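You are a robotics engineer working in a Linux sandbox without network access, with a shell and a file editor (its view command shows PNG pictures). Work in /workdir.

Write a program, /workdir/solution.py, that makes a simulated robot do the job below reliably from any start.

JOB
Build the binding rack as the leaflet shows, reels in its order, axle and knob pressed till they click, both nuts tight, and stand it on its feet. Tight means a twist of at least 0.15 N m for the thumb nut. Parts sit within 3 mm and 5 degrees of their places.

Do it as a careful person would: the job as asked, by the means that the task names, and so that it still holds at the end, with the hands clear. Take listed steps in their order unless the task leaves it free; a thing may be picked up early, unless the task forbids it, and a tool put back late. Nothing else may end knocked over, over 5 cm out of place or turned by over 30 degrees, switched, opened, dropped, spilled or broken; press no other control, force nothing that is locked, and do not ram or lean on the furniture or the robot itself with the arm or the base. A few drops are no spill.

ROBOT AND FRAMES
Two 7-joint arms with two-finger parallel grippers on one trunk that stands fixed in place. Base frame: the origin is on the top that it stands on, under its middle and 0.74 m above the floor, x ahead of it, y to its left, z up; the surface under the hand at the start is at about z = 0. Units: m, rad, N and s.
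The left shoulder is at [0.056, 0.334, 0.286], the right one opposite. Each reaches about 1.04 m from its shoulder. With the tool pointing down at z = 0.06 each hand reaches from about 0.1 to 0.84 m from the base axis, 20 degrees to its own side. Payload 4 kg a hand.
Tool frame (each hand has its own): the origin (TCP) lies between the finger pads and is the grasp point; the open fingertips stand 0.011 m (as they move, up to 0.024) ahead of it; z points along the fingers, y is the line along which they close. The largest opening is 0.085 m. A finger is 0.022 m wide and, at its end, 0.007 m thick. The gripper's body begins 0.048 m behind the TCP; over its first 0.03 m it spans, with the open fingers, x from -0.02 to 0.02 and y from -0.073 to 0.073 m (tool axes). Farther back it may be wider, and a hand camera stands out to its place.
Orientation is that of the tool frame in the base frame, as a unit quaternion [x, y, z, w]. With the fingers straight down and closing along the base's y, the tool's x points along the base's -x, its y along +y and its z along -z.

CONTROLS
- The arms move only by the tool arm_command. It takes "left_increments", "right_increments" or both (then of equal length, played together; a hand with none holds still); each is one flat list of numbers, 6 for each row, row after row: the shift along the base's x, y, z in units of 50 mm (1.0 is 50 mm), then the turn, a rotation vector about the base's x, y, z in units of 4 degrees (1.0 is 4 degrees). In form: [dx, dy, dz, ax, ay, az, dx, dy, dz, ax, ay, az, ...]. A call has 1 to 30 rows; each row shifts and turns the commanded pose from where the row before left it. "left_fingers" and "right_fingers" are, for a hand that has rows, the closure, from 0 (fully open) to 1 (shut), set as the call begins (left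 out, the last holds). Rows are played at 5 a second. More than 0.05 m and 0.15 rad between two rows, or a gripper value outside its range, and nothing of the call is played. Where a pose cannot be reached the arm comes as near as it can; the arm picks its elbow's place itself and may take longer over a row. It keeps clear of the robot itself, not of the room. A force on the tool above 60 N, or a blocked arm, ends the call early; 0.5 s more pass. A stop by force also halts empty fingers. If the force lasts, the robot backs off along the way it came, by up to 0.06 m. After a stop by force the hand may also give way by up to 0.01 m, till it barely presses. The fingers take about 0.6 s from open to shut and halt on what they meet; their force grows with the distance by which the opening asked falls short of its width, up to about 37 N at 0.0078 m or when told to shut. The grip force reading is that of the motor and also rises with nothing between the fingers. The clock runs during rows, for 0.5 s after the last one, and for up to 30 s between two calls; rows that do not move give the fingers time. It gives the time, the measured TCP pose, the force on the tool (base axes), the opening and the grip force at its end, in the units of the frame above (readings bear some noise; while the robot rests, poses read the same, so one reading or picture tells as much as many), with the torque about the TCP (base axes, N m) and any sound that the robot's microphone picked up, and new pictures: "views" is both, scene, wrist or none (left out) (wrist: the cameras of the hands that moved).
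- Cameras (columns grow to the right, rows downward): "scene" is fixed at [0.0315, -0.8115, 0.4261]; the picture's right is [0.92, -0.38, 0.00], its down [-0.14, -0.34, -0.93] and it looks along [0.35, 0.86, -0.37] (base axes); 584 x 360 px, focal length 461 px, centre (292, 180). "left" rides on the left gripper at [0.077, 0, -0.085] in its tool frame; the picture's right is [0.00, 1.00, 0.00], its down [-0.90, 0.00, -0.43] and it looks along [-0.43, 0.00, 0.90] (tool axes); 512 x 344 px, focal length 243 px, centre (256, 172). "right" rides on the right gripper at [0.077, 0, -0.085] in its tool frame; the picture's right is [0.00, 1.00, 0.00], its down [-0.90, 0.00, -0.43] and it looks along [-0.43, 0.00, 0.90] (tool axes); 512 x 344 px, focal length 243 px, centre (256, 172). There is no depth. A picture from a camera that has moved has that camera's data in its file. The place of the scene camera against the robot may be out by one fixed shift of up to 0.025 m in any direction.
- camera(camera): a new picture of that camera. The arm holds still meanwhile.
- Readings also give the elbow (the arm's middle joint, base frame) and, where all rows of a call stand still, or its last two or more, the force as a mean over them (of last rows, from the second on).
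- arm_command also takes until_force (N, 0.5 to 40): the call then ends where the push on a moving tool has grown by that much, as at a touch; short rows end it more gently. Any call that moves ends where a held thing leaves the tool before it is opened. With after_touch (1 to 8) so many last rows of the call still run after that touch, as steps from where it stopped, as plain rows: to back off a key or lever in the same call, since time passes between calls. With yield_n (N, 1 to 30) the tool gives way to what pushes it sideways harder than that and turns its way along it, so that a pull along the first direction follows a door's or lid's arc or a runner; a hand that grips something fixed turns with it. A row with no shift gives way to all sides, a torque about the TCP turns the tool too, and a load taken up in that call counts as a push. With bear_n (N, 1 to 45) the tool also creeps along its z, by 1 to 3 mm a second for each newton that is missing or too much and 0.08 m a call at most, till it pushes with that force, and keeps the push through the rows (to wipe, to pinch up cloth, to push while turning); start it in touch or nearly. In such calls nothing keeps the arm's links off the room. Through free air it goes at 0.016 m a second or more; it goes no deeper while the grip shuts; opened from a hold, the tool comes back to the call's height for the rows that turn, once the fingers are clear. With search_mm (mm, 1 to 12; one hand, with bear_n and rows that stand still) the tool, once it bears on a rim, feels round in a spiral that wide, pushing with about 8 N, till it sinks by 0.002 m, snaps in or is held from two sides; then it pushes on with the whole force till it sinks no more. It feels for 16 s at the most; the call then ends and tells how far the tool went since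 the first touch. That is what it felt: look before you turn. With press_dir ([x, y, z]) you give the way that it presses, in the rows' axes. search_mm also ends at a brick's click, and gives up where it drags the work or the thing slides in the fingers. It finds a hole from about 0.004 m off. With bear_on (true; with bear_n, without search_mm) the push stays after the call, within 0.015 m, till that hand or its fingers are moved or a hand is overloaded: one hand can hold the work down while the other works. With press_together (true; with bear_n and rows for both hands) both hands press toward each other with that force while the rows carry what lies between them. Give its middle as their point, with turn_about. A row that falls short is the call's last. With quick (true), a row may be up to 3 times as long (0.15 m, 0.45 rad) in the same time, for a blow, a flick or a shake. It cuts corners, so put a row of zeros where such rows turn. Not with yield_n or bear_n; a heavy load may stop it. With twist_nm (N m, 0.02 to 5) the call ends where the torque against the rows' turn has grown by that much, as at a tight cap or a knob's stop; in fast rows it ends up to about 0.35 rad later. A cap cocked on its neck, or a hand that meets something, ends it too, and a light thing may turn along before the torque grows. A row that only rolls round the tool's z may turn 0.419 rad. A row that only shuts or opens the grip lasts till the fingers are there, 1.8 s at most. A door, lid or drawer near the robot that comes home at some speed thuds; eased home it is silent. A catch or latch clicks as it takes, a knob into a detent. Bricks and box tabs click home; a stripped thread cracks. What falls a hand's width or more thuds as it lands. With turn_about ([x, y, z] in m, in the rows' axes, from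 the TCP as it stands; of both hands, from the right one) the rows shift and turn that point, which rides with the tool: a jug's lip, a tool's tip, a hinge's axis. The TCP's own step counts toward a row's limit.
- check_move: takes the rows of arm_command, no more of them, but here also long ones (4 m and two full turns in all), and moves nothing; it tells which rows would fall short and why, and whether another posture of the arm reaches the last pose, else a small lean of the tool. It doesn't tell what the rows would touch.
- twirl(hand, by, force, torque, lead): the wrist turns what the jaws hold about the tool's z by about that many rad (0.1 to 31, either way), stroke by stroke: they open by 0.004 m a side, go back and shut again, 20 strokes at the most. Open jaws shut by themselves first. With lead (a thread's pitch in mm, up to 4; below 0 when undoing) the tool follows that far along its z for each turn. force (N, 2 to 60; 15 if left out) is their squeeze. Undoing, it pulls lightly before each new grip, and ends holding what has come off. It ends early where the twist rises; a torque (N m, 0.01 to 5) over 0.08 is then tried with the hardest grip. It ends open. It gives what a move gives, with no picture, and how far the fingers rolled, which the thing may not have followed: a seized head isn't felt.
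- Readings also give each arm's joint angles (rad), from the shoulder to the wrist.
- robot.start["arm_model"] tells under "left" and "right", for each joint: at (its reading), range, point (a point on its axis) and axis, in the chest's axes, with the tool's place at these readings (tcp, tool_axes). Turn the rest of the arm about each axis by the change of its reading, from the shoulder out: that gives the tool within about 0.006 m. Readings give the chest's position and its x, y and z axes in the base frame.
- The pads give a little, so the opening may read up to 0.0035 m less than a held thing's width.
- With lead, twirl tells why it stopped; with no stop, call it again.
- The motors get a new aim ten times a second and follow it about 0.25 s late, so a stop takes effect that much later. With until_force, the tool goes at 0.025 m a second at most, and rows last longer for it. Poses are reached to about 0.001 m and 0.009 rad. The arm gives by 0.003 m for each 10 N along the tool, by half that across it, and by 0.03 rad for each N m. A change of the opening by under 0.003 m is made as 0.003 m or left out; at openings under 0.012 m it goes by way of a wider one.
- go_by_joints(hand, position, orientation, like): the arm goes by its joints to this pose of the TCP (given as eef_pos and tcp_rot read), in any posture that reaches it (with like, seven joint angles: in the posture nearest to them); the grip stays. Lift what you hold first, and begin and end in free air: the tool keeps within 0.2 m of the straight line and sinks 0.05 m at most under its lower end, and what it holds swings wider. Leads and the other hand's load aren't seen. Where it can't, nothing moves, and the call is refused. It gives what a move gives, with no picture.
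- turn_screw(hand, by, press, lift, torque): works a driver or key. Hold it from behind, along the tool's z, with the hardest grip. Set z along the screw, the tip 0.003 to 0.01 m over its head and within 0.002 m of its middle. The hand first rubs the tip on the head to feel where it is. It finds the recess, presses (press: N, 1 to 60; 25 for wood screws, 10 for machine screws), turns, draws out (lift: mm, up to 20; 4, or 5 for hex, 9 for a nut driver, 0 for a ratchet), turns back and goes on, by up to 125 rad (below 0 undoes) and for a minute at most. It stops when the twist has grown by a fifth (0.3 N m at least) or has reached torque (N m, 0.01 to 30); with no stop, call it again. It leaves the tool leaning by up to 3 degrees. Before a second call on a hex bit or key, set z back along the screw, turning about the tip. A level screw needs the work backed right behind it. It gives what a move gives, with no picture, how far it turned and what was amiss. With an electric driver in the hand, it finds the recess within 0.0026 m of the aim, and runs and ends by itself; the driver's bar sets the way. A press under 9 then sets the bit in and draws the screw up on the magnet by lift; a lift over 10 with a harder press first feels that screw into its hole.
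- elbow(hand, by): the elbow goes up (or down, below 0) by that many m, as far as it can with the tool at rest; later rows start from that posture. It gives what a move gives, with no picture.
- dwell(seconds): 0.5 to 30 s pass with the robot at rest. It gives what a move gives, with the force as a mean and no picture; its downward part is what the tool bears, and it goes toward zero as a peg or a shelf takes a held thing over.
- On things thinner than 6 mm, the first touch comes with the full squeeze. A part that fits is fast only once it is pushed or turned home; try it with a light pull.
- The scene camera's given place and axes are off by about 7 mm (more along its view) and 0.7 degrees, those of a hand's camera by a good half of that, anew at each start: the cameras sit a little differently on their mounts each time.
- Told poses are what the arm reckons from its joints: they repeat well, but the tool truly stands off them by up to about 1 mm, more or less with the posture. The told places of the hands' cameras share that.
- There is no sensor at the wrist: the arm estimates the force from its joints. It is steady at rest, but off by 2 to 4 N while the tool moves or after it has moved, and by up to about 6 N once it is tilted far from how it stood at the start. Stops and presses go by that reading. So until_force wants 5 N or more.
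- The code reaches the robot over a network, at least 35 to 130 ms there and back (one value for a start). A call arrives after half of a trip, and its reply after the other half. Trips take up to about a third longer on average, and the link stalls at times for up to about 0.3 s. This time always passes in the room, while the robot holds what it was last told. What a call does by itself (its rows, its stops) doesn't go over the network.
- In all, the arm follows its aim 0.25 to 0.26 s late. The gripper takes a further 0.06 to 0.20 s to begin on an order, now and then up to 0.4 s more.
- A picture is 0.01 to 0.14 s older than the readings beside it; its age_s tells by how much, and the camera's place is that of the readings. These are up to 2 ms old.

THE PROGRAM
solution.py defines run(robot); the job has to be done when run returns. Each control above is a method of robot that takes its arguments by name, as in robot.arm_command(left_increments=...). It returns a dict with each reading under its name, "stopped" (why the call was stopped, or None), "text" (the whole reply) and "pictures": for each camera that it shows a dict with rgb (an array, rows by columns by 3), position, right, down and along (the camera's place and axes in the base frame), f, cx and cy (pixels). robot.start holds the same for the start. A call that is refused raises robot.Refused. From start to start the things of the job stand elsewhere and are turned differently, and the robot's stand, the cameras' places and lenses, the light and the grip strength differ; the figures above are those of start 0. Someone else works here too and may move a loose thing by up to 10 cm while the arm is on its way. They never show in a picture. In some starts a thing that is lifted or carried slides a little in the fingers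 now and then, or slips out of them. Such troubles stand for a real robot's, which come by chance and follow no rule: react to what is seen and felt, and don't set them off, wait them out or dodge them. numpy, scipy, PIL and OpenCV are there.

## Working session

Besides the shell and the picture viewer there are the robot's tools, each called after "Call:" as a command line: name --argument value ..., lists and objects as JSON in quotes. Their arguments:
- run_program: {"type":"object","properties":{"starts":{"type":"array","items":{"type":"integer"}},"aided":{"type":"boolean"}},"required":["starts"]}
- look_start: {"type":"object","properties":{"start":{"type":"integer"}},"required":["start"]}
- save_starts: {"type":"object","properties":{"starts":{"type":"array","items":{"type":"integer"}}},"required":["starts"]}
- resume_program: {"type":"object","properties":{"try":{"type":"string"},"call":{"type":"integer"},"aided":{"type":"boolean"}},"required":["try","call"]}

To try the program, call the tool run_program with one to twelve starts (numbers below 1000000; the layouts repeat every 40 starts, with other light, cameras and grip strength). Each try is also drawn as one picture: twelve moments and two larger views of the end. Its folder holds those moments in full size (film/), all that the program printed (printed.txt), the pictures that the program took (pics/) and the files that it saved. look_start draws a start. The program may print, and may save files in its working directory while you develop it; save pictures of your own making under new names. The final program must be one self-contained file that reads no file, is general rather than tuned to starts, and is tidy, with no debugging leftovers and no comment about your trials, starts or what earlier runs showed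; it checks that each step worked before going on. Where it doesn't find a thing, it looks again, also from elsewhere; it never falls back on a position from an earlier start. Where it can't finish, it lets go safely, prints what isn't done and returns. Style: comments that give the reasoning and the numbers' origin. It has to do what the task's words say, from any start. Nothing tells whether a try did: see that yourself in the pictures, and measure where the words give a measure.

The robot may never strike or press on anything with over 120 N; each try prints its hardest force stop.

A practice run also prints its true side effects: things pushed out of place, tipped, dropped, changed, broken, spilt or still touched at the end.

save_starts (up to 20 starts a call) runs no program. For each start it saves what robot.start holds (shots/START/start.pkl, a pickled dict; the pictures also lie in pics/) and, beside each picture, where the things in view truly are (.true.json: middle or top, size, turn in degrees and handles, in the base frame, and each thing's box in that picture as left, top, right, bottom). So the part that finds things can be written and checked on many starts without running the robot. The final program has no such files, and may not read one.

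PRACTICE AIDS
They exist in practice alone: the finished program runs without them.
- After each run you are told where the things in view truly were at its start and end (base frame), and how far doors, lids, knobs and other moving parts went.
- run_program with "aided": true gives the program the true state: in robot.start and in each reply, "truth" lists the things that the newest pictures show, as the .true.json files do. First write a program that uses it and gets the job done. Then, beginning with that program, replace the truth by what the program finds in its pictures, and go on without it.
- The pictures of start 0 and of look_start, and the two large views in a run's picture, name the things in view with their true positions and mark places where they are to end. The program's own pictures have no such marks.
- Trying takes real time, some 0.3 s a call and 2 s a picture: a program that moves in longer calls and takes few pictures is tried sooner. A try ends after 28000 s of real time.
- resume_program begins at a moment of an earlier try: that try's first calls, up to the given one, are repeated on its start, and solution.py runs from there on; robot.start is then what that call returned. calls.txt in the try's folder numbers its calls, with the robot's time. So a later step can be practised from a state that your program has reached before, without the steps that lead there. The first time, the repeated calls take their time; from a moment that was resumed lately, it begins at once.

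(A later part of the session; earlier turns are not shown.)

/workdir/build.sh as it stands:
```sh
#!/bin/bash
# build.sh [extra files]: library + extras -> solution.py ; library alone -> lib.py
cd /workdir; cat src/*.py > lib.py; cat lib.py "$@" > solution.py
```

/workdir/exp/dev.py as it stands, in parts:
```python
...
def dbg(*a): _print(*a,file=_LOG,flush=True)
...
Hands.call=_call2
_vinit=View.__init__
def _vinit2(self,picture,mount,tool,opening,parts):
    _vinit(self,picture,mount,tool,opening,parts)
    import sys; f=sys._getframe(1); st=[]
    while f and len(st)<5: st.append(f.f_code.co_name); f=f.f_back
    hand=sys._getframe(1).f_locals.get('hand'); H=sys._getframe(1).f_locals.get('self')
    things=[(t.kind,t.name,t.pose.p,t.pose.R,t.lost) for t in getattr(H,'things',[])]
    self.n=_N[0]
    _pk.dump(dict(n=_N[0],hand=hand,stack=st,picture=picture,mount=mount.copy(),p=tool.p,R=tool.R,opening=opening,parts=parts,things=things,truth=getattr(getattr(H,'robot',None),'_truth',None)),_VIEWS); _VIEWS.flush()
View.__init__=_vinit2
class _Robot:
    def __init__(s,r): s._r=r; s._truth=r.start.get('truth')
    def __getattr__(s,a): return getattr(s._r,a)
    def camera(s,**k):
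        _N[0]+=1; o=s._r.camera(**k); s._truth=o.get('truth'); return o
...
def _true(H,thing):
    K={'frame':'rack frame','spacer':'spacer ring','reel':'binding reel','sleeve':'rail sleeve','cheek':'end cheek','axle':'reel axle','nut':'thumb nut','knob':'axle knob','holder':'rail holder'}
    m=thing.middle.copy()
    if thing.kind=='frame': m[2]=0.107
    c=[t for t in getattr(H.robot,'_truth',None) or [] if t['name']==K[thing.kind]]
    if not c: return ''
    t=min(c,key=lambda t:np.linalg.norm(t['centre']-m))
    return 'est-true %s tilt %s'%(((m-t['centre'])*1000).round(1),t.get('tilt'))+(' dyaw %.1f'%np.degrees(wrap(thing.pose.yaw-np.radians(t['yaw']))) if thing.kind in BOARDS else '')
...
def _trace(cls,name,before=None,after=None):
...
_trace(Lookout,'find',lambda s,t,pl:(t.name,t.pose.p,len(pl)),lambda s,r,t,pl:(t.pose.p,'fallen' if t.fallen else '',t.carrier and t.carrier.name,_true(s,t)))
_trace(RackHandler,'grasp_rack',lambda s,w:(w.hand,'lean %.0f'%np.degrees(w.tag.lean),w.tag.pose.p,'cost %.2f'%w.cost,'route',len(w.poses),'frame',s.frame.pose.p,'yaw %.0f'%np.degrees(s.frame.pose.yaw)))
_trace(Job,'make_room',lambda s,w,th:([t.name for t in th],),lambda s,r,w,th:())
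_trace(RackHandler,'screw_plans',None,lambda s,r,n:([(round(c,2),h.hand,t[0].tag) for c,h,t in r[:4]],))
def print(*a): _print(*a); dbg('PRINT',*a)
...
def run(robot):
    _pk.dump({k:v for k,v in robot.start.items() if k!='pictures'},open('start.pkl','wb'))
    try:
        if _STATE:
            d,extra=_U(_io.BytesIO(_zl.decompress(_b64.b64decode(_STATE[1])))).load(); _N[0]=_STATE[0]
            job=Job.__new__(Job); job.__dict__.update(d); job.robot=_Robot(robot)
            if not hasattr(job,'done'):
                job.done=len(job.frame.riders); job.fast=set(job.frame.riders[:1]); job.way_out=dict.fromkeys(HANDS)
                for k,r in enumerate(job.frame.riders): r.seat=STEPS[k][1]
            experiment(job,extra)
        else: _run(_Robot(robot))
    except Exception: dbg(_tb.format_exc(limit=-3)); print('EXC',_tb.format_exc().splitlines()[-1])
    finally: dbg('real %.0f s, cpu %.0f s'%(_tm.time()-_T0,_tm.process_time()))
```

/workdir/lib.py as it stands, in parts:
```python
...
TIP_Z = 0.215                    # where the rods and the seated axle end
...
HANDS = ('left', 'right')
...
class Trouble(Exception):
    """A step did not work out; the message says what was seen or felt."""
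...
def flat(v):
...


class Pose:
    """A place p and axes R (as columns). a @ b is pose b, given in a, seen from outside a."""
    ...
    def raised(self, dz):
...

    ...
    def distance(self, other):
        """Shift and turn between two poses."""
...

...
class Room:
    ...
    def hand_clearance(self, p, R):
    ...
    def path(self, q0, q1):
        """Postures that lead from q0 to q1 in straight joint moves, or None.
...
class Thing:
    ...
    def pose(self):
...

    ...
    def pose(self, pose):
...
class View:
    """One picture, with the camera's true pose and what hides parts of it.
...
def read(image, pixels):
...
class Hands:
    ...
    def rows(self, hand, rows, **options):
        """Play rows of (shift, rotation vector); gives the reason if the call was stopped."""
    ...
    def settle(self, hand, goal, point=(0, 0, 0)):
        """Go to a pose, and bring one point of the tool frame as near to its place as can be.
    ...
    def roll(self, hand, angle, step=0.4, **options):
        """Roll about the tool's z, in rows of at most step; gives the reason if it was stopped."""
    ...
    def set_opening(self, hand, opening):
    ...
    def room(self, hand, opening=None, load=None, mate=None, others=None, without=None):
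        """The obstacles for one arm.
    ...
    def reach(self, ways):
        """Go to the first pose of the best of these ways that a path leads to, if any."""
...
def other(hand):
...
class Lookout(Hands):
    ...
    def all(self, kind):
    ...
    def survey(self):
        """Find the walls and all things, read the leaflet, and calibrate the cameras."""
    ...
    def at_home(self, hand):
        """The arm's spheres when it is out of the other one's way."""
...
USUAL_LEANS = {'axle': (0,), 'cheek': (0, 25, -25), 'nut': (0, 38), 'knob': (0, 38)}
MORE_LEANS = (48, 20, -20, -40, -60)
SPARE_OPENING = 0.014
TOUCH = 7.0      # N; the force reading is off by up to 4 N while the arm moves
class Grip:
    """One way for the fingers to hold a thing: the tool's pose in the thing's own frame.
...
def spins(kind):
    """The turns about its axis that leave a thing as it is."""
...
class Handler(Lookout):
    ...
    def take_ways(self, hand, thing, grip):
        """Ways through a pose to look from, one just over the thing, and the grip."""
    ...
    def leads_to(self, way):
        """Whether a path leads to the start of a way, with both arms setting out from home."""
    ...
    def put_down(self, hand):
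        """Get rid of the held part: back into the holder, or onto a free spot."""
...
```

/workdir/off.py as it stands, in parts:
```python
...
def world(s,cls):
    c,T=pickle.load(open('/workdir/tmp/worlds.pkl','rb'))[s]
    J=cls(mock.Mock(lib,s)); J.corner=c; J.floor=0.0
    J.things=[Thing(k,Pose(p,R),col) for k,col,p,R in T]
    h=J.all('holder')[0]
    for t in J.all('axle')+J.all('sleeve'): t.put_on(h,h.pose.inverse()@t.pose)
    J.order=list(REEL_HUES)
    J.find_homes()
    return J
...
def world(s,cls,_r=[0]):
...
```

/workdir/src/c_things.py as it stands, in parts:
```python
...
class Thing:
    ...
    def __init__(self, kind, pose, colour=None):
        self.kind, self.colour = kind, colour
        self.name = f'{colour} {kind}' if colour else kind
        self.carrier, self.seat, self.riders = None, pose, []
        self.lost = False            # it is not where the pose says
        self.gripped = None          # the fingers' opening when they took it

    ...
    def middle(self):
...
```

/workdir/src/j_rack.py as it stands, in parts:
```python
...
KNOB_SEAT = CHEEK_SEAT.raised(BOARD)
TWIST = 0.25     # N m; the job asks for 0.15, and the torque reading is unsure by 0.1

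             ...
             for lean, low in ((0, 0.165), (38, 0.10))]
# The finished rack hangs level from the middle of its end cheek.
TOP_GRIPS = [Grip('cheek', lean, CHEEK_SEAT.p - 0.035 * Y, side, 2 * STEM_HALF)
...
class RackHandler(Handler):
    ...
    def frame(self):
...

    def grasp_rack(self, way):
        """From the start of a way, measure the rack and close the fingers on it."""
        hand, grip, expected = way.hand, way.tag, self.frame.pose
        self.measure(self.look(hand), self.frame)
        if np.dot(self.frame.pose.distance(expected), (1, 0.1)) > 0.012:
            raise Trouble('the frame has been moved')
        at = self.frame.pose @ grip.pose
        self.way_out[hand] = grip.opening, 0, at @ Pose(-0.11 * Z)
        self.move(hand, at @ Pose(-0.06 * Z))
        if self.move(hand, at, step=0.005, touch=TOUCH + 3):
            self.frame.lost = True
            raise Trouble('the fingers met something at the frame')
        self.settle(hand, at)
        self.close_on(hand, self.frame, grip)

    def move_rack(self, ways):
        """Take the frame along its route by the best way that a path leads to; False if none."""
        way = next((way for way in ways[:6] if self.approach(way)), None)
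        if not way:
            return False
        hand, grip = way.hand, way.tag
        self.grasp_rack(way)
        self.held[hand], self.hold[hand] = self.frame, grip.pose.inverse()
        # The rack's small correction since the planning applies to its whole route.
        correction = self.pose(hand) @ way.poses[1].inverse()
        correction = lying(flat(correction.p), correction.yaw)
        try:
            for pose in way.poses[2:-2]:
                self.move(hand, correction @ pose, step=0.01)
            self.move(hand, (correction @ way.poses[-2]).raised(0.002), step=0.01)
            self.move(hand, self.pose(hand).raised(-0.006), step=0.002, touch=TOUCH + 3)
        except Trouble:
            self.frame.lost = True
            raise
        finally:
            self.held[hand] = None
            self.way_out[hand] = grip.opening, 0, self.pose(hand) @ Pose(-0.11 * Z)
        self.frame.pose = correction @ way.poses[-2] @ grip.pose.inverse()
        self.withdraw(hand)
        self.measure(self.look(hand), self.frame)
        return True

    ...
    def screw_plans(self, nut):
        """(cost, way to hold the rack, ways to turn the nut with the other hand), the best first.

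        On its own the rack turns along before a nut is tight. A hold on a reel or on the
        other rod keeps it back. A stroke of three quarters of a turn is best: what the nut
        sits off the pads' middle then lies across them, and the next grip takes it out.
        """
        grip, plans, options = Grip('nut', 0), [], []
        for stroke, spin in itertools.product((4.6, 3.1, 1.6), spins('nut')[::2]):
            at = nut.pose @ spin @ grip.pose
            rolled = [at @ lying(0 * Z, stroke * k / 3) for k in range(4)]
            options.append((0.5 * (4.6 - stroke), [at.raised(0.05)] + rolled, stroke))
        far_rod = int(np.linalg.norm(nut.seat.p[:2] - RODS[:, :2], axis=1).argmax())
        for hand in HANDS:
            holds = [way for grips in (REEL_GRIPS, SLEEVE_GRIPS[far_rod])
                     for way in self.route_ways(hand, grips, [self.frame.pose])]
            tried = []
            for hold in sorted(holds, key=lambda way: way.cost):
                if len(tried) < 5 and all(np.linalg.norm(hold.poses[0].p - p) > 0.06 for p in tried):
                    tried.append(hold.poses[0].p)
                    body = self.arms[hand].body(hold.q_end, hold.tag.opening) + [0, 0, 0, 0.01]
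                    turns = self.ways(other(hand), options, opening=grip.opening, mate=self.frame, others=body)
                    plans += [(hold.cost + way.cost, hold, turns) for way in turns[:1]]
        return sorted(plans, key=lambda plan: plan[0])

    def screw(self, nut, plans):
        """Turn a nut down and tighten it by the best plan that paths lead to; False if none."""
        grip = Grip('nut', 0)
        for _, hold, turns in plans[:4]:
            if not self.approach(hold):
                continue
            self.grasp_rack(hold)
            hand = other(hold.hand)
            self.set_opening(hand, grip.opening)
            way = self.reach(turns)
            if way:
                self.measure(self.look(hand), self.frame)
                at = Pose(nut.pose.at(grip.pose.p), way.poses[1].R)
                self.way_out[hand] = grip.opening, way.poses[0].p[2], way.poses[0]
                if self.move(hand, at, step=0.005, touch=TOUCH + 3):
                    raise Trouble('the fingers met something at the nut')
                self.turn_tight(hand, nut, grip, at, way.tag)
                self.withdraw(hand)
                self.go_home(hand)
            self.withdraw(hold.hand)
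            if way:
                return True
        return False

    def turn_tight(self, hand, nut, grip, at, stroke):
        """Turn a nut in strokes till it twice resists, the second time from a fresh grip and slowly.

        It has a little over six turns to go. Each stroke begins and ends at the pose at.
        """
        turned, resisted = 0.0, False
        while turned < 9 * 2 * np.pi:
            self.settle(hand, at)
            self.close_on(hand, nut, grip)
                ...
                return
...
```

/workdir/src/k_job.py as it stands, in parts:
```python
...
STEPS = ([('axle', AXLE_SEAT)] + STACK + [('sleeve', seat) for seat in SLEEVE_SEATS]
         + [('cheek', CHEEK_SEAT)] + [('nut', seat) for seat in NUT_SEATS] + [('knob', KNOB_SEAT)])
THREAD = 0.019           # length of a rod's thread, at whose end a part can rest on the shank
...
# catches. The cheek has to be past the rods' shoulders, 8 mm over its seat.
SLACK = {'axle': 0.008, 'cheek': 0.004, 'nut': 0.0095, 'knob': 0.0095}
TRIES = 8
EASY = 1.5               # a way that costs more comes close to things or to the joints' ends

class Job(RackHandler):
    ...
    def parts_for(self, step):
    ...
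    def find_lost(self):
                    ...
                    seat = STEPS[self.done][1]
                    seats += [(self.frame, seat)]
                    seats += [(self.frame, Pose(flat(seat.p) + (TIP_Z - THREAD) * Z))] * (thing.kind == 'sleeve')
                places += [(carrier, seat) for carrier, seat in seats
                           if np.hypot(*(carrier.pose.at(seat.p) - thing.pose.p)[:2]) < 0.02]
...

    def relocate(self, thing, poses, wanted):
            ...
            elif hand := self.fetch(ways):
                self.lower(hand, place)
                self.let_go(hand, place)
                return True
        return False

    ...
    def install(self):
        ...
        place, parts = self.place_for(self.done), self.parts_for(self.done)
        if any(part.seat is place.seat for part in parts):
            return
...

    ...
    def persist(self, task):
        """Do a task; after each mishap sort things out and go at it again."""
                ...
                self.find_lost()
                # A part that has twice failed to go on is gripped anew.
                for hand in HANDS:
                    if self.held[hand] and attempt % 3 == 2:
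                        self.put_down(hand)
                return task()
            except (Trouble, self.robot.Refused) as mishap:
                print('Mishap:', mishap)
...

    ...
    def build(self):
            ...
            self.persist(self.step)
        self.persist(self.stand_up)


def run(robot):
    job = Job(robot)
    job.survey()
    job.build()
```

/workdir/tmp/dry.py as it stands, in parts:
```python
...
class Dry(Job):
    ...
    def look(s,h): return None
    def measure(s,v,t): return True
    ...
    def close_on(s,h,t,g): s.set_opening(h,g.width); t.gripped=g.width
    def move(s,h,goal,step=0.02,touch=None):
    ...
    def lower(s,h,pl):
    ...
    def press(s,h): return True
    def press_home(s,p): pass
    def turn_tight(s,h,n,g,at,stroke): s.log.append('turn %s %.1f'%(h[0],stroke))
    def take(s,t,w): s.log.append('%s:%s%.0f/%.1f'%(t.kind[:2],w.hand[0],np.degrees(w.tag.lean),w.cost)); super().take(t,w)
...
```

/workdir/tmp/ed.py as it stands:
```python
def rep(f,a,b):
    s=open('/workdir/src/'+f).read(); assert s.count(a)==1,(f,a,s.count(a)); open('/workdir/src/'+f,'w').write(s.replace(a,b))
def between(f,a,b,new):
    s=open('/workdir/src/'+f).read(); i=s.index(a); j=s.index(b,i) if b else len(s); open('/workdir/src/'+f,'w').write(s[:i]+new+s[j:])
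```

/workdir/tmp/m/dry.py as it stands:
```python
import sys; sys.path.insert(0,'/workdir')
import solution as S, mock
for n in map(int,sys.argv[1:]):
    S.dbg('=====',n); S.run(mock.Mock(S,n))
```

```bash
cd /workdir && cat > tmp/f3.py <<'P'
from f1 import *
J=world(1,Dry); J.log=[]
p=min(J.all('spacer'),key=lambda t:t.pose.p[0]); print(p.pose.p)
J.things=[t for t in J.things if t is p or t.kind not in('spacer','reel')]
for hand in HANDS:
  for lean in (0,10,20,38,48,-10,-20,-40,-60):
    g=Grip('spacer',lean); r=J.room(hand,opening=g.opening,without=p,others=J.at_home(other(hand)))
    P=[p.pose@sp@g.pose for sp in spins('reel')]
    cl=r.hand_clearance(np.array([a.p for a in P]),np.array([a.R for a in P]))
    ways=J.ways(hand,[(0,[a.raised(0.01),a],k*15) for k,a in enumerate(P)],opening=g.opening,without=p,others=J.at_home(other(hand)))
    print(hand,lean,'clear',[k*15 for k in np.flatnonzero(cl>0).tolist()],'ik',[(w.tag,round(float(w.cost),1)) for w in ways],'take',[(round(float(w.cost),1),J.leads_to(w)) for w in J.take_ways(hand,p,g)])
P
./py tmp/f3.py
```

```text
[-0.0173 -0.0864 -0.    ]
left 0 clear [] ik [] take []
left 10 clear [255, 270] ik [(270, 2.2), (255, 2.3)] take [(2.2, True), (2.2, True)]
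left 20 clear [240, 255, 270, 285] ik [(255, 1.6), (270, 2.5)] take [(2.1, False)]
left 38 clear [240, 255, 270] ik [(240, 2.1)] take [(2.5, False)]
left 48 clear [240, 255] ik [(240, 3.1)] take []
left -10 clear [] ik [] take []
left -20 clear [] ik [] take []
left -40 clear [60, 75, 90] ik [(60, 3.2)] take []
left -60 clear [60, 75, 90] ik [] take []
right 0 clear [] ik [] take []
right 10 clear [255, 270] ik [] take []
right 20 clear [240, 255, 270, 285] ik [] take []
right 38 clear [240, 255, 270] ik [] take []
right 48 clear [240, 255] ik [] take []
right -10 clear [] ik [] take []
right -20 clear [] ik [] take []
right -40 clear [60, 75, 90] ik [] take []
right -60 clear [60, 75, 90] ik [] take []
```

```bash
cd /workdir && python - <<'P'
import sys; sys.path.insert(0,'/workdir/tmp')
from ed import *
rep('i_handle.py',"MORE_LEANS = (48, 20, -20, -40, -60)","MORE_LEANS = (48, 28, 18, 9, -12, -25, -40, -60)")
P
./build.sh; cp lib.py tmp/lib.py; (./py tmp/dry.py 1 $(seq 1000 1019) > tmp/d1.txt 2>&1 &) ; (./py tmp/dry.py $(seq 1020 1039) > tmp/d2.txt 2>&1 &); sleep 3; rm tmp/lib.py; grep -n "heard" runs/0*/dev.txt | grep -o "heard: [a-z ]*" | sort | uniq -c; grep -n -B3 -A3 "slipped\|left the tool\|leaves" runs/017_start[34]/dev.txt | cut -c1-260 | head -60
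```

```text
      9 heard: snap
      1 heard: thud
runs/017_start3/dev.txt-160-  205 t293 arm_c l 2  [ 0.3462 -0.228   0.0277] F [-1.2  2.3  1.1] w 0.07  
runs/017_start3/dev.txt-161-  207 t295 arm_c l 1 {'left_fingers': 1.0} [ 0.3461 -0.228   0.0277] F [-0.8  2.6  1.3] w 0.0547  
runs/017_start3/dev.txt-162-  208 t296 arm_c l 6  [ 0.3457 -0.2289  0.0721] F [-0.1 -0.1 -0.8] w 0.0547  
runs/017_start3/dev.txt:163:  209 t298 arm_c l 7  [ 0.3644 -0.2093  0.145 ] F [-0.1  1.  -1.1] w 0.0  ['stopped in row 5 (left hand): the held thing left the tool; the commanded pose is now the measured one']
runs/017_start3/dev.txt-164-Traceback (most recent call last):
runs/017_start3/dev.txt-165-  File "solution.py", line 1465, in take
runs/017_start3/dev.txt-166-    self.move(hand, start)
--
runs/017_start3/dev.txt-169-    self.check_hold(hand)
runs/017_start3/dev.txt-170-    ~~~~~~~~~~~~~~~^^^^^^
runs/017_start3/dev.txt-171-  File "solution.py", line 888, in check_hold
runs/017_start3/dev.txt:172:    raise Slipped(f'the {thing.name} slipped out of the {hand} hand')
runs/017_start3/dev.txt:173:<run_path>.Slipped: the yellow reel slipped out of the left hand
runs/017_start3/dev.txt-174-
runs/017_start3/dev.txt-175-real 343 s, cpu 9 s
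--
runs/017_start4/dev.txt-75-    self.check_hold(hand)
runs/017_start4/dev.txt-76-    ~~~~~~~~~~~~~~~^^^^^^
runs/017_start4/dev.txt-77-  File "solution.py", line 888, in check_hold
runs/017_start4/dev.txt:78:    raise Slipped(f'the {thing.name} slipped out of the {hand} hand')
runs/017_start4/dev.txt:79:<run_path>.Slipped: the spacer slipped out of the left hand
runs/017_start4/dev.txt-80-
runs/017_start4/dev.txt-81-real 157 s, cpu 8 s
```

```bash
cd /workdir && python - <<'P'
import sys; sys.path.insert(0,'/workdir/tmp')
from ed import *
rep('c_things.py',"        self.gripped = None ","        self.turned = 0.0            # how far a nut has been screwed on\n        self.gripped = None ")
between('j_rack.py','    def grasp_rack','    def move_rack','''    def reach_round(self, way):
        """From the start of a way, measure the rack and put the open fingers round it."""
        hand, grip, expected = way.hand, way.tag, self.frame.pose
        self.measure(self.look(hand), self.frame)
        if np.dot(self.frame.pose.distance(expected), (1, 0.1)) > 0.012:
            raise Trouble('the frame has been moved')
        at = self.frame.pose @ grip.pose
        self.way_out[hand] = grip.opening, 0, at @ Pose(-0.11 * Z)
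        self.move(hand, at @ Pose(-0.06 * Z))
        if self.move(hand, at, step=0.005, touch=TOUCH + 3):
            self.frame.lost = True
            raise Trouble('the fingers met something at the frame')
        self.settle(hand, at)

''')
rep('j_rack.py',"        self.grasp_rack(way)\n","        self.reach_round(way)\n        self.close_on(hand, self.frame, grip)\n")
rep('j_rack.py',"self.grasp_rack(hold)","self.reach_round(hold)")
rep('j_rack.py',"(4.6, 3.1, 1.6)","(4.5, 3.0, 1.5)")
rep('j_rack.py',"0.5 * (4.6 - stroke)","0.5 * (4.5 - stroke)")
rep('j_rack.py',"self.turn_tight(hand, nut, grip, at, way.tag)","self.turn_tight(hand, nut, at, way.tag, hold)")
rep('j_rack.py',"""        grip, plans, options = Grip('nut', 0), [], []""","""        plans, options = [], []""")
rep('j_rack.py',"at = nut.pose @ spin @ grip.pose","at = nut.pose @ spin @ NUT_GRIP.pose")
rep('j_rack.py',"options, opening=grip.opening, mate=self.frame","options, opening=NUT_GRIP.opening, mate=self.frame")
rep('j_rack.py',"""        grip = Grip('nut', 0)
        for _, hold""","""        for _, hold""")
rep('j_rack.py',"""            self.set_opening(hand, grip.opening)
            way = self.reach(turns)""","""            self.set_opening(hand, NUT_GRIP.opening)
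            way = self.reach(turns)""")
rep('j_rack.py',"nut.pose.at(grip.pose.p)","nut.pose.at(NUT_GRIP.pose.p)")
rep('j_rack.py',"self.way_out[hand] = grip.opening, way.poses[0].p[2], way.poses[0]","self.way_out[hand] = NUT_GRIP.opening, way.poses[0].p[2], way.poses[0]")
rep('j_rack.py',"# The finished rack hangs","NUT_GRIP = Grip('nut', 0)\n# The finished rack hangs")
rep('j_rack.py',"TWIST = 0.25 ","NUT_TURNS = 6    # from where its thread catches down to the cheek: 6 mm at a pitch of 1 mm\nTWIST = 0.25 ")
between('j_rack.py','    def turn_tight',None,'''    def turn_tight(self, hand, nut, at, stroke, hold):
        """Spin a nut down and tighten it, in strokes that begin at the pose at.

        While it runs freely the other hand stays open, so that the rack can centre itself
        under the turning fingers. The nut is tight once it has resisted twice, the second
        time from a fresh grip and so slowly that the torque reading cannot lag.
        """
        resisted = False
        while not resisted and nut.turned + stroke < (NUT_TURNS - 0.2) * 2 * np.pi:
            resisted = self.stroke(hand, nut, at, stroke, 0.4)
        self.close_on(hold.hand, self.frame, hold.tag)
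        while not (self.stroke(hand, nut, at, min(stroke, 2.8), 0.1) and self.stroke(hand, nut, at, 0.8, 0.04)):
            if nut.turned > (NUT_TURNS + 3) * 2 * np.pi:
                nut.turned = 0.0
                raise Trouble('the nut turns and turns without getting tight')
        if 0 < nut.turned < (NUT_TURNS - 1.5) * 2 * np.pi:
            raise Trouble('the nut sticks before it is down')

    def stroke(self, hand, nut, at, angle, step):
        """Grip a nut, turn it in rows of step, let go and roll back; tells whether it resisted."""
        self.settle(hand, at)
        self.close_on(hand, nut, NUT_GRIP)
        # A light push makes the thread catch, and leaves room for the nut's way down.
        self.rows(hand, [[0, 0, -0.0015, 0, 0, 0]])
        stopped = self.roll(hand, angle, step, twist_nm=TWIST)
        rolled = (at.yaw - self.pose(hand).yaw + 0.1) % (2 * np.pi) - 0.1
        nut.turned += rolled
        self.set_opening(hand, NUT_GRIP.opening)
        self.roll(hand, -rolled)
        if stopped and 'torque' not in stopped:
            raise Trouble(f'the {hand} hand was {stopped}')
        return bool(stopped)


''')
rep('j_rack.py',"""                nut.turned = 0.0
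                raise Trouble('the nut turns and turns without getting tight')
        if 0 < nut.turned <""","""                nut.lost = True
                raise Trouble('the nut turns and turns without getting tight')
        if nut.turned <""")
rep('k_job.py',"'knob': 0.0095}","'knob': 0.007}")
rep('k_job.py',"if any(part.seat is place.seat for part in parts):","if any(part.carrier is self.frame and part.seat.distance(place.seat)[0] < place.slack for part in parts):")
rep('k_job.py',"""                self.lower(hand, place)
                if parts[0].kind in ('axle', 'knob') and self.press(hand):
                    self.fast.add(parts[0])
""","""                part, part.turned = self.held[hand], 0.0
                self.lower(hand, place)
                if part.kind in ('axle', 'knob') and self.press(hand):
                    self.fast.add(part)
""")
rep('k_job.py',"                part, part.turned = self.held[hand], 0.0\n","                part = self.held[hand]\n                part.turned = 0.0\n")
rep('k_job.py',"""                    seats += [(self.frame, seat)]
                    seats += [(self.frame, Pose(flat(seat.p) + (TIP_Z - THREAD) * Z))] * (thing.kind == 'sleeve')
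""","""                    seats += [(self.frame, seat.raised(dz)) for dz in (0, *PERCHES.get(thing.kind, ()))]
                    if thing.kind in ('sleeve', 'cheek'):
                        seats += [(self.frame, Pose(flat(seat.p) + (TIP_Z - THREAD) * Z))]
""")
rep('k_job.py',"TRIES = 8\n","# Where else over its seat a part can come to rest on its shaft.\nPERCHES = {'nut': (0.003, 0.0065), 'knob': (0.002,), 'axle': (0.003,)}\nTRIES = 8\n")
between('k_job.py','                # A part that has twice','                return task()','''                # A part that has twice failed to go on is gripped anew.
                wanted = self.parts_for(self.done) if self.done < len(STEPS) and attempt % 3 < 2 else []
                for hand in HANDS:
                    if self.held[hand] and self.held[hand] not in wanted:
                        self.put_down(hand)
''')
between('k_job.py','def run(robot)',None,'''def run(robot):
    job = Job(robot)
    try:
        job.survey()
        job.build()
    except (Trouble, robot.Refused) as mishap:
        left = [kind for kind, _ in STEPS[job.done:]]
        print(f'Stopped: {mishap}. Not done:', ', '.join(left + ['standing the rack up']))
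    else:
        print('The rack is built and stands on its feet.')
    job.park()
''')
rep('k_job.py','''        self.persist(self.stand_up)
''','''        self.persist(self.stand_up)

    def park(self):
        """Put down what the hands still hold and take them out of the way, as far as that works."""
        for action, hand in itertools.product((self.withdraw, self.put_down, self.go_home), HANDS):
            if self.homes and (self.held[hand] or action != self.put_down):
                with contextlib.suppress(Trouble, self.robot.Refused):
                    action(hand)
''')
s=open('/workdir/exp/dev.py').read()
s=s.replace("_trace(RackHandler,'grasp_rack'","_trace(RackHandler,'reach_round'")
s=s.replace("_trace(RackHandler,'screw_plans'","_trace(RackHandler,'stroke',None,lambda s,r,h,n,*a:(r,'turns %.2f'%(n.turned/2/np.pi)))\n_trace(RackHandler,'screw_plans'")
s=s.replace("    self.n=_N[0]\n","""    self.n=_N[0]
    for tr in (getattr(getattr(H,'robot',None),'_truth',None) or []) if things else []:
        c=[t for t in H.things if _K.get(t.kind)==tr['name'] and t.kind!='holder']
        if c:
            e,t=min(((_mid(t)-tr['centre'],t) for t in c),key=lambda x:np.linalg.norm(x[0]))
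            if np.linalg.norm(e)>(0.004 if t in H.held.values() else 0.008): dbg('    OFF v%d'%_N[0],tr['name'],tr['centre'],'tilt',tr['tilt'],'nearest',t.name,(e*1000).round(0),'held' if t in H.held.values() else '','lost' if any(t.lost for t in c) else '')
""")
s=s.replace("_vinit=View.__init__","""_K={'frame':'rack frame','spacer':'spacer ring','reel':'binding reel','sleeve':'rail sleeve','cheek':'end cheek','axle':'reel axle','nut':'thumb nut','knob':'axle knob','holder':'rail holder'}
def _mid(t): return t.pose.at((0,-0.033,0.1075)) if t.kind=='frame' else t.middle
_vinit=View.__init__""")
s=s.replace("    m=thing.middle.copy()\n    if thing.kind=='frame': m[2]=0.107\n","    m=_mid(thing)\n")
s=s.replace("                for k,r in enumerate(job.frame.riders): r.seat=STEPS[k][1]","                for k,r in enumerate(job.frame.riders): r.seat=STEPS[k][1]\n            for t in job.things: t.__dict__.setdefault('turned',0.0)")
open('/workdir/exp/dev.py','w').write(s)
s=open('/workdir/tmp/dry.py').read()
s=s.replace("def turn_tight(s,h,n,g,at,stroke)","def turn_tight(s,h,n,at,stroke,hold)").replace("grasp_rack","reach_round")
open('/workdir/tmp/dry.py','w').write(s)
P
./build.sh; ./py -c "import lib"; sleep 420; cut -c1-60 tmp/d1.txt tmp/d2.txt; grep -h FAIL tmp/d1.txt tmp/d2.txt
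```

```text
1 OK cpu 33 t 529 ax:l0/0.3 sp:l38/0.3 re:l38/0.2 sp:l38/0.2
1000 OK cpu 22 t 519 ax:l0/0.3 sp:r38/0.2 re:r38/0.5 sp:r38/
1001 OK cpu 60 t 561 ROOM(frame RACK:r20/1.0[7]@0.33,-0.15,6
1002 OK cpu 65 t 605 ROOM(frame RACK:r20/0.7[7]@0.34,-0.09,3
1003 OK cpu 27 t 547 ax:l0/0.2 sp:l38/0.8 re:l38/0.5 sp:l38/
1004 OK cpu 36 t 549 ROOM(frame RACK:l-20/0.5[7]@0.33,0.02,-
1005 OK cpu 32 t 534 ax:l0/0.4 sp:l38/0.3 re:r38/0.2 sp:r38/
1006 FAIL the hands find no room to stand the rack up cpu 38
1007 FAIL the spacer cannot be taken as its seat requires cp
1008 OK cpu 30 t 531 ROOM(frame RACK:r-20/1.2[7]@0.15,0.09,1
1020 OK cpu 29 t 541 ROOM(frame RACK:l0/0.6[7]@0.45,0.24,-78
1021 FAIL the nut cannot be taken as its seat requires cpu 3
1022 FAIL the hands find no room to stand the rack up cpu 42
1023 OK cpu 23 t 521 ax:l0/0.2 sp:l38/0.3 re:l38/0.3 sp:l38/
1006 FAIL the hands find no room to stand the rack up cpu 38 t 523 ROOM(frame RACK:l20/0.6[7]@0.32,0.03,-164 5s) ax:l0/0.2 sp:l38/0.2 re:r38/0.7 sp:r38/0.1 re:r38/0.2 sp:r38/0.2 re:r38/0.1 sp:r38/0.2 re:r38/0.2 sp:r38/0.8 sl:l38/0.2 sl:l38/0.1 sl:l38/0.1 sl:l38/0.1 ch:l25/0.3 nu:l0/0.2 RACK:r55/0.3[3]@0.32,0.02,180 turn l 4.6 nu:l38/0.2 RACK:l55/0.1[3]@0.32,0.02,180 turn r 4.6 kn:r0/0.3 ROOM(frame RACK:r0/0.2[7]@0.32,0.02,180 5s) ROOM(frame RACK:l0/0.3[7]@0.34,-0.02,-135 6s) ROOM(frame RACK:l0/0.1[7]@0.34,0.02,-45 5s)
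1007 FAIL the spacer cannot be taken as its seat requires cpu 120 t 291 ax:l0/0.3 sp:r38/0.2 re:r38/0.2 sp:r38/0.1 re:r38/0.1 sp:r38/0.6 re:r38/0.2 sp:r38/0.8 re:r18/1.3 ROOM(spacer nu:l0/0.6 19s) ROOM(spacer nu:r38/0.2 20s) ROOM(spacer nu:r38/0.1 21s) ROOM(spacer nu:r38/0.1 20s) ROOM(spacer nu:r38/0.1 20s)
1021 FAIL the nut cannot be taken as its seat requires cpu 372 t 523 ROOM(frame RACK:l-20/0.5[7]@0.46,0.00,-78 6s) ax:l0/0.2 sp:r38/0.2 re:r38/0.8 sp:r38/0.4 re:l38/0.3 sp:l38/0.2 re:r38/0.2 sp:l38/0.4 re:r38/0.2 sp:r0/1.0 sl:l38/0.2 sl:l38/0.2 sl:l38/0.2 sl:l38/0.2 ch:l25/0.4 nu:l0/0.4 RACK:r55/0.2[3]@0.38,0.02,-45 turn l 4.6 ROOM(nut kn:r0/0.2 82s) ROOM(nut kn:l38/0.2 79s) ROOM(nut kn:l38/0.1 60s) ROOM(nut kn:l38/0.1 59s) ROOM(nut kn:l38/0.1 60s)
1022 FAIL the hands find no room to stand the rack up cpu 42 t 572 ROOM(frame RACK:r20/0.5[7]@0.25,-0.11,-44 4s) ax:l0/0.1 sp:r38/0.3 re:r38/1.6 sp:r38/0.3 re:r38/0.3 sp:r38/0.3 re:r38/0.3 sp:r38/0.3 re:r38/0.2 sp:r38/0.3 sl:r38/0.5 sl:r38/0.4 sl:r38/0.6 sl:l0/0.1 ch:l0/0.6 nu:l38/0.1 RACK:l55/0.4[3]@0.32,-0.02,-0 turn r 4.6 nu:l38/0.3 RACK:l55/0.2[3]@0.32,-0.02,-0 turn r 4.6 kn:r0/0.4 ROOM(frame RACK:r0/0.2[7]@0.32,-0.02,-0 10s) ROOM(frame RACK:l0/0.2[7]@0.22,0.02,45 3s) ROOM(frame RACK:l0/0.2[7]@0.22,0.02,45 3s)
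```

```bash
cd /workdir && ls && wc -l src/*.py && ps aux | grep -E "dry|python" | head && cat tmp/d1.txt tmp/d2.txt | grep -E "OK|FAIL" | head -60
```

```text
build.sh
exp
lib.py
mock.py
off.py
pics
py
resume.sh
runs
shots
solution.py
src
src_old1
start0
summ.py
tmp
tools.py
   166 src/a_head.py
   330 src/b_arm.py
   191 src/c_things.py
    97 src/d_view.py
   235 src/e_motion.py
   122 src/f_fit.py
   247 src/g_find.py
   140 src/h_look.py
   283 src/i_handle.py
   211 src/j_rack.py
   238 src/k_job.py
  2260 total
agent     5707  0.0  0.0   4320  2696 ?        S    10:44   0:00 grep -E dry|python
1 OK cpu 33 t 529 ax:l0/0.3 sp:l38/0.3 re:l38/0.2 sp:l38/0.2 re:r38/0.2 sp:r38/0.8 re:r38/1.4 sp:r38/2.4 re:r38/0.2 sp:l9/2.1 sl:l38/0.3 sl:l38/0.1 sl:l38/0.1 sl:l38/0.1 ch:l0/1.1 nu:l38/0.4 RACK:r68/0.3[3]@0.34,0.10,-173 turn l 4.6 nu:l38/0.9 RACK:r68/0.3[3]@0.34,0.10,-173 turn l 4.6 kn:r0/0.3 ROOM(frame RACK:l0/0.3[7]@0.34,0.10,-173 9s) RACK:l-55/1.5[9]@0.34,0.12,-45
1000 OK cpu 22 t 519 ax:l0/0.3 sp:r38/0.2 re:r38/0.5 sp:r38/0.2 re:r38/0.4 sp:r38/0.3 re:l38/0.3 sp:l38/1.0 re:r38/0.2 sp:r38/0.3 sl:l38/0.2 sl:l38/0.2 sl:l38/0.3 sl:l38/0.2 ch:l0/1.0 nu:l0/0.2 RACK:r55/0.3[3]@0.45,0.03,-14 turn l 4.6 nu:l38/0.2 RACK:l55/0.1[3]@0.45,0.03,-14 turn r 4.6 kn:r0/0.2 RACK:l68/1.3[9]@0.45,0.03,-14
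1001 OK cpu 60 t 561 ROOM(frame RACK:r20/1.0[7]@0.33,-0.15,61 9s) ax:l0/0.1 sp:r38/0.2 re:r38/0.3 sp:r38/0.2 re:r38/0.3 sp:r38/0.2 re:r38/0.2 sp:r38/0.2 re:r38/0.2 sp:r0/0.7 sl:r38/0.8 sl:r38/0.7 sl:l0/0.2 sl:l0/0.2 ch:r0/1.4 nu:r0/0.3 RACK:r55/0.3[3]@0.38,-0.08,-45 turn l 4.6 nu:r0/0.7 RACK:l55/0.2[3]@0.38,-0.08,-45 turn r 4.6 kn:r0/0.6 ROOM(frame RACK:r0/0.1[7]@0.38,-0.08,-45 9s) ROOM(frame RACK:r0/0.0[7]@0.30,-0.02,-135 17s) RACK:l68/1.5[9]@0.34,0.02,-45
1002 OK cpu 65 t 605 ROOM(frame RACK:r20/0.7[7]@0.34,-0.09,37 8s) ax:l0/0.1 sp:l38/0.2 re:r38/0.2 sp:r38/0.2 re:r38/0.3 sp:r38/0.3 re:l38/1.9 sp:r38/0.2 re:r38/0.9 sp:r38/0.3 sl:r38/0.5 sl:r38/0.8 sl:l38/0.1 sl:l38/0.2 ch:l0/0.2 nu:l0/0.2 RACK:r55/0.2[3]@0.28,-0.02,0 turn l 4.6 nu:l38/0.2 RACK:l55/0.1[3]@0.28,-0.02,0 turn r 4.6 kn:r38/0.2 ROOM(frame RACK:l-20/0.3[7]@0.28,-0.02,0 14s) ROOM(frame RACK:r0/0.3[7]@0.34,0.02,-45 16s) RACK:r-55/1.4[9]@0.34,-0.12,-135
1003 OK cpu 27 t 547 ax:l0/0.2 sp:l38/0.8 re:l38/0.5 sp:l38/0.9 re:l38/1.3 sp:l38/1.0 re:l38/0.9 sp:l38/1.1 re:l38/0.9 sp:r0/0.4 sl:l38/0.2 sl:l38/0.4 sl:l0/0.2 sl:l0/0.1 ch:l25/0.6 nu:l0/0.7 RACK:r55/0.3[3]@0.35,0.09,-14 turn l 4.6 nu:l38/0.2 RACK:l68/0.1[3]@0.35,0.09,-14 turn r 4.6 kn:r0/0.2 ROOM(frame RACK:r-20/0.2[7]@0.35,0.09,-14 5s) RACK:l68/1.2[9]@0.34,0.07,-45
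1004 OK cpu 36 t 549 ROOM(frame RACK:l-20/0.5[7]@0.33,0.02,-29 6s) ax:l0/0.1 sp:r38/0.2 re:r38/0.2 sp:r38/0.1 re:r38/0.3 sp:r38/0.7 re:r38/0.2 sp:r38/1.4 re:r38/0.4 sp:r38/1.3 sl:r38/0.6 sl:r38/0.8 sl:l0/0.2 sl:l0/0.1 ch:r0/0.8 nu:l0/0.7 RACK:r55/0.2[3]@0.30,-0.03,-45 turn l 4.6 nu:l38/0.2 RACK:l68/0.4[3]@0.30,-0.03,-45 turn r 4.6 kn:r38/0.3 ROOM(frame RACK:r20/0.2[7]@0.30,-0.03,-45 12s) RACK:r55/1.0[9]@0.22,-0.03,45
1005 OK cpu 32 t 534 ax:l0/0.4 sp:l38/0.3 re:r38/0.2 sp:r38/0.2 re:r38/0.9 sp:r38/0.3 re:l38/0.5 sp:l38/1.0 re:l38/1.1 sp:r38/0.3 sl:l38/0.2 sl:l38/0.4 sl:l38/0.1 sl:l38/0.2 ch:l-25/1.5 nu:l0/0.2 RACK:l55/0.3[3]@0.29,0.10,65 turn r 4.6 nu:l38/0.1 RACK:r55/0.3[3]@0.29,0.10,65 turn l 4.6 kn:r38/0.2 ROOM(frame RACK:l-20/0.3[7]@0.29,0.10,65 15s) RACK:r55/1.0[9]@0.20,-0.02,-0
1006 FAIL the hands find no room to stand the rack up cpu 38 t 523 ROOM(frame RACK:l20/0.6[7]@0.32,0.03,-164 5s) ax:l0/0.2 sp:l38/0.2 re:r38/0.7 sp:r38/0.1 re:r38/0.2 sp:r38/0.2 re:r38/0.1 sp:r38/0.2 re:r38/0.2 sp:r38/0.8 sl:l38/0.2 sl:l38/0.1 sl:l38/0.1 sl:l38/0.1 ch:l25/0.3 nu:l0/0.2 RACK:r55/0.3[3]@0.32,0.02,180 turn l 4.6 nu:l38/0.2 RACK:l55/0.1[3]@0.32,0.02,180 turn r 4.6 kn:r0/0.3 ROOM(frame RACK:r0/0.2[7]@0.32,0.02,180 5s) ROOM(frame RACK:l0/0.3[7]@0.34,-0.02,-135 6s) ROOM(frame RACK:l0/0.1[7]@0.34,0.02,-45 5s)
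1007 FAIL the spacer cannot be taken as its seat requires cpu 120 t 291 ax:l0/0.3 sp:r38/0.2 re:r38/0.2 sp:r38/0.1 re:r38/0.1 sp:r38/0.6 re:r38/0.2 sp:r38/0.8 re:r18/1.3 ROOM(spacer nu:l0/0.6 19s) ROOM(spacer nu:r38/0.2 20s) ROOM(spacer nu:r38/0.1 21s) ROOM(spacer nu:r38/0.1 20s) ROOM(spacer nu:r38/0.1 20s)
1008 OK cpu 30 t 531 ROOM(frame RACK:r-20/1.2[7]@0.15,0.09,160 6s) ax:l0/0.1 sp:l38/0.2 re:r38/0.2 sp:r38/0.1 re:r38/0.2 sp:r38/0.2 re:r38/0.3 sp:r38/0.3 re:r38/0.2 sp:r38/0.7 sl:l38/0.3 sl:l38/0.1 sl:l38/0.1 sl:l38/0.1 ch:l0/0.3 nu:l38/0.1 RACK:l55/0.3[3]@0.22,0.13,135 turn r 4.6 nu:l38/0.1 RACK:r68/0.5[3]@0.22,0.13,135 turn l 4.6 kn:l0/0.3 ROOM(frame RACK:l20/0.2[7]@0.22,0.13,135 7s) RACK:l55/0.7[9]@0.24,0.07,180
1009 OK cpu 30 t 541 ROOM(frame RACK:r0/0.7[7]@0.37,0.05,11 5s) ax:l0/0.1 sp:r38/0.2 re:r38/0.2 sp:r38/0.2 re:r38/0.3 sp:r38/0.2 re:r38/1.1 sp:r38/0.3 re:r38/0.2 sp:r0/0.3 sl:l38/0.3 sl:l38/0.2 sl:l38/0.2 sl:l38/0.2 ch:l25/0.7 nu:l38/0.2 RACK:r55/0.2[3]@0.34,0.02,-45 turn l 4.6 nu:l38/0.3 RACK:l55/0.1[3]@0.34,0.02,-45 turn r 4.6 kn:r38/0.2 ROOM(frame RACK:l20/0.3[7]@0.34,0.02,-45 5s) RACK:l68/1.4[9]@0.30,0.07,-45
1020 OK cpu 29 t 541 ROOM(frame RACK:l0/0.6[7]@0.45,0.24,-78 7s) ax:l0/0.3 sp:l38/0.5 re:l38/0.2 sp:l38/0.4 re:l38/0.7 sp:l38/0.6 re:l38/0.2 sp:l38/0.8 re:l38/0.5 sp:r38/0.2 sl:l38/0.3 sl:l38/0.5 sl:l0/0.3 sl:l0/0.1 ch:l25/0.9 nu:l0/0.2 RACK:r55/0.5[3]@0.42,0.22,-45 turn l 4.6 nu:l38/0.2 RACK:l55/0.1[3]@0.42,0.22,-45 turn r 4.6 kn:r38/0.3 RACK:l-55/0.9[9]@0.42,0.22,-45
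1021 FAIL the nut cannot be taken as its seat requires cpu 372 t 523 ROOM(frame RACK:l-20/0.5[7]@0.46,0.00,-78 6s) ax:l0/0.2 sp:r38/0.2 re:r38/0.8 sp:r38/0.4 re:l38/0.3 sp:l38/0.2 re:r38/0.2 sp:l38/0.4 re:r38/0.2 sp:r0/1.0 sl:l38/0.2 sl:l38/0.2 sl:l38/0.2 sl:l38/0.2 ch:l25/0.4 nu:l0/0.4 RACK:r55/0.2[3]@0.38,0.02,-45 turn l 4.6 ROOM(nut kn:r0/0.2 82s) ROOM(nut kn:l38/0.2 79s) ROOM(nut kn:l38/0.1 60s) ROOM(nut kn:l38/0.1 59s) ROOM(nut kn:l38/0.1 60s)
1022 FAIL the hands find no room to stand the rack up cpu 42 t 572 ROOM(frame RACK:r20/0.5[7]@0.25,-0.11,-44 4s) ax:l0/0.1 sp:r38/0.3 re:r38/1.6 sp:r38/0.3 re:r38/0.3 sp:r38/0.3 re:r38/0.3 sp:r38/0.3 re:r38/0.2 sp:r38/0.3 sl:r38/0.5 sl:r38/0.4 sl:r38/0.6 sl:l0/0.1 ch:l0/0.6 nu:l38/0.1 RACK:l55/0.4[3]@0.32,-0.02,-0 turn r 4.6 nu:l38/0.3 RACK:l55/0.2[3]@0.32,-0.02,-0 turn r 4.6 kn:r0/0.4 ROOM(frame RACK:r0/0.2[7]@0.32,-0.02,-0 10s) ROOM(frame RACK:l0/0.2[7]@0.22,0.02,45 3s) ROOM(frame RACK:l0/0.2[7]@0.22,0.02,45 3s)
1023 OK cpu 23 t 521 ax:l0/0.2 sp:l38/0.3 re:l38/0.3 sp:l38/0.7 re:l38/0.8 sp:l38/1.1 re:l38/0.1 sp:l38/1.1 re:r38/0.2 sp:r38/0.2 sl:l38/0.3 sl:l38/0.2 sl:l38/0.1 sl:l38/0.1 ch:l25/0.6 nu:l0/0.3 RACK:r55/0.6[3]@0.32,0.19,35 turn l 4.6 nu:l0/0.5 RACK:r55/0.3[3]@0.32,0.19,35 turn l 4.6 kn:l0/0.5 ROOM(frame RACK:l0/0.1[7]@0.32,0.19,35 4s) RACK:l68/1.0[9]@0.32,0.13,-0
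```

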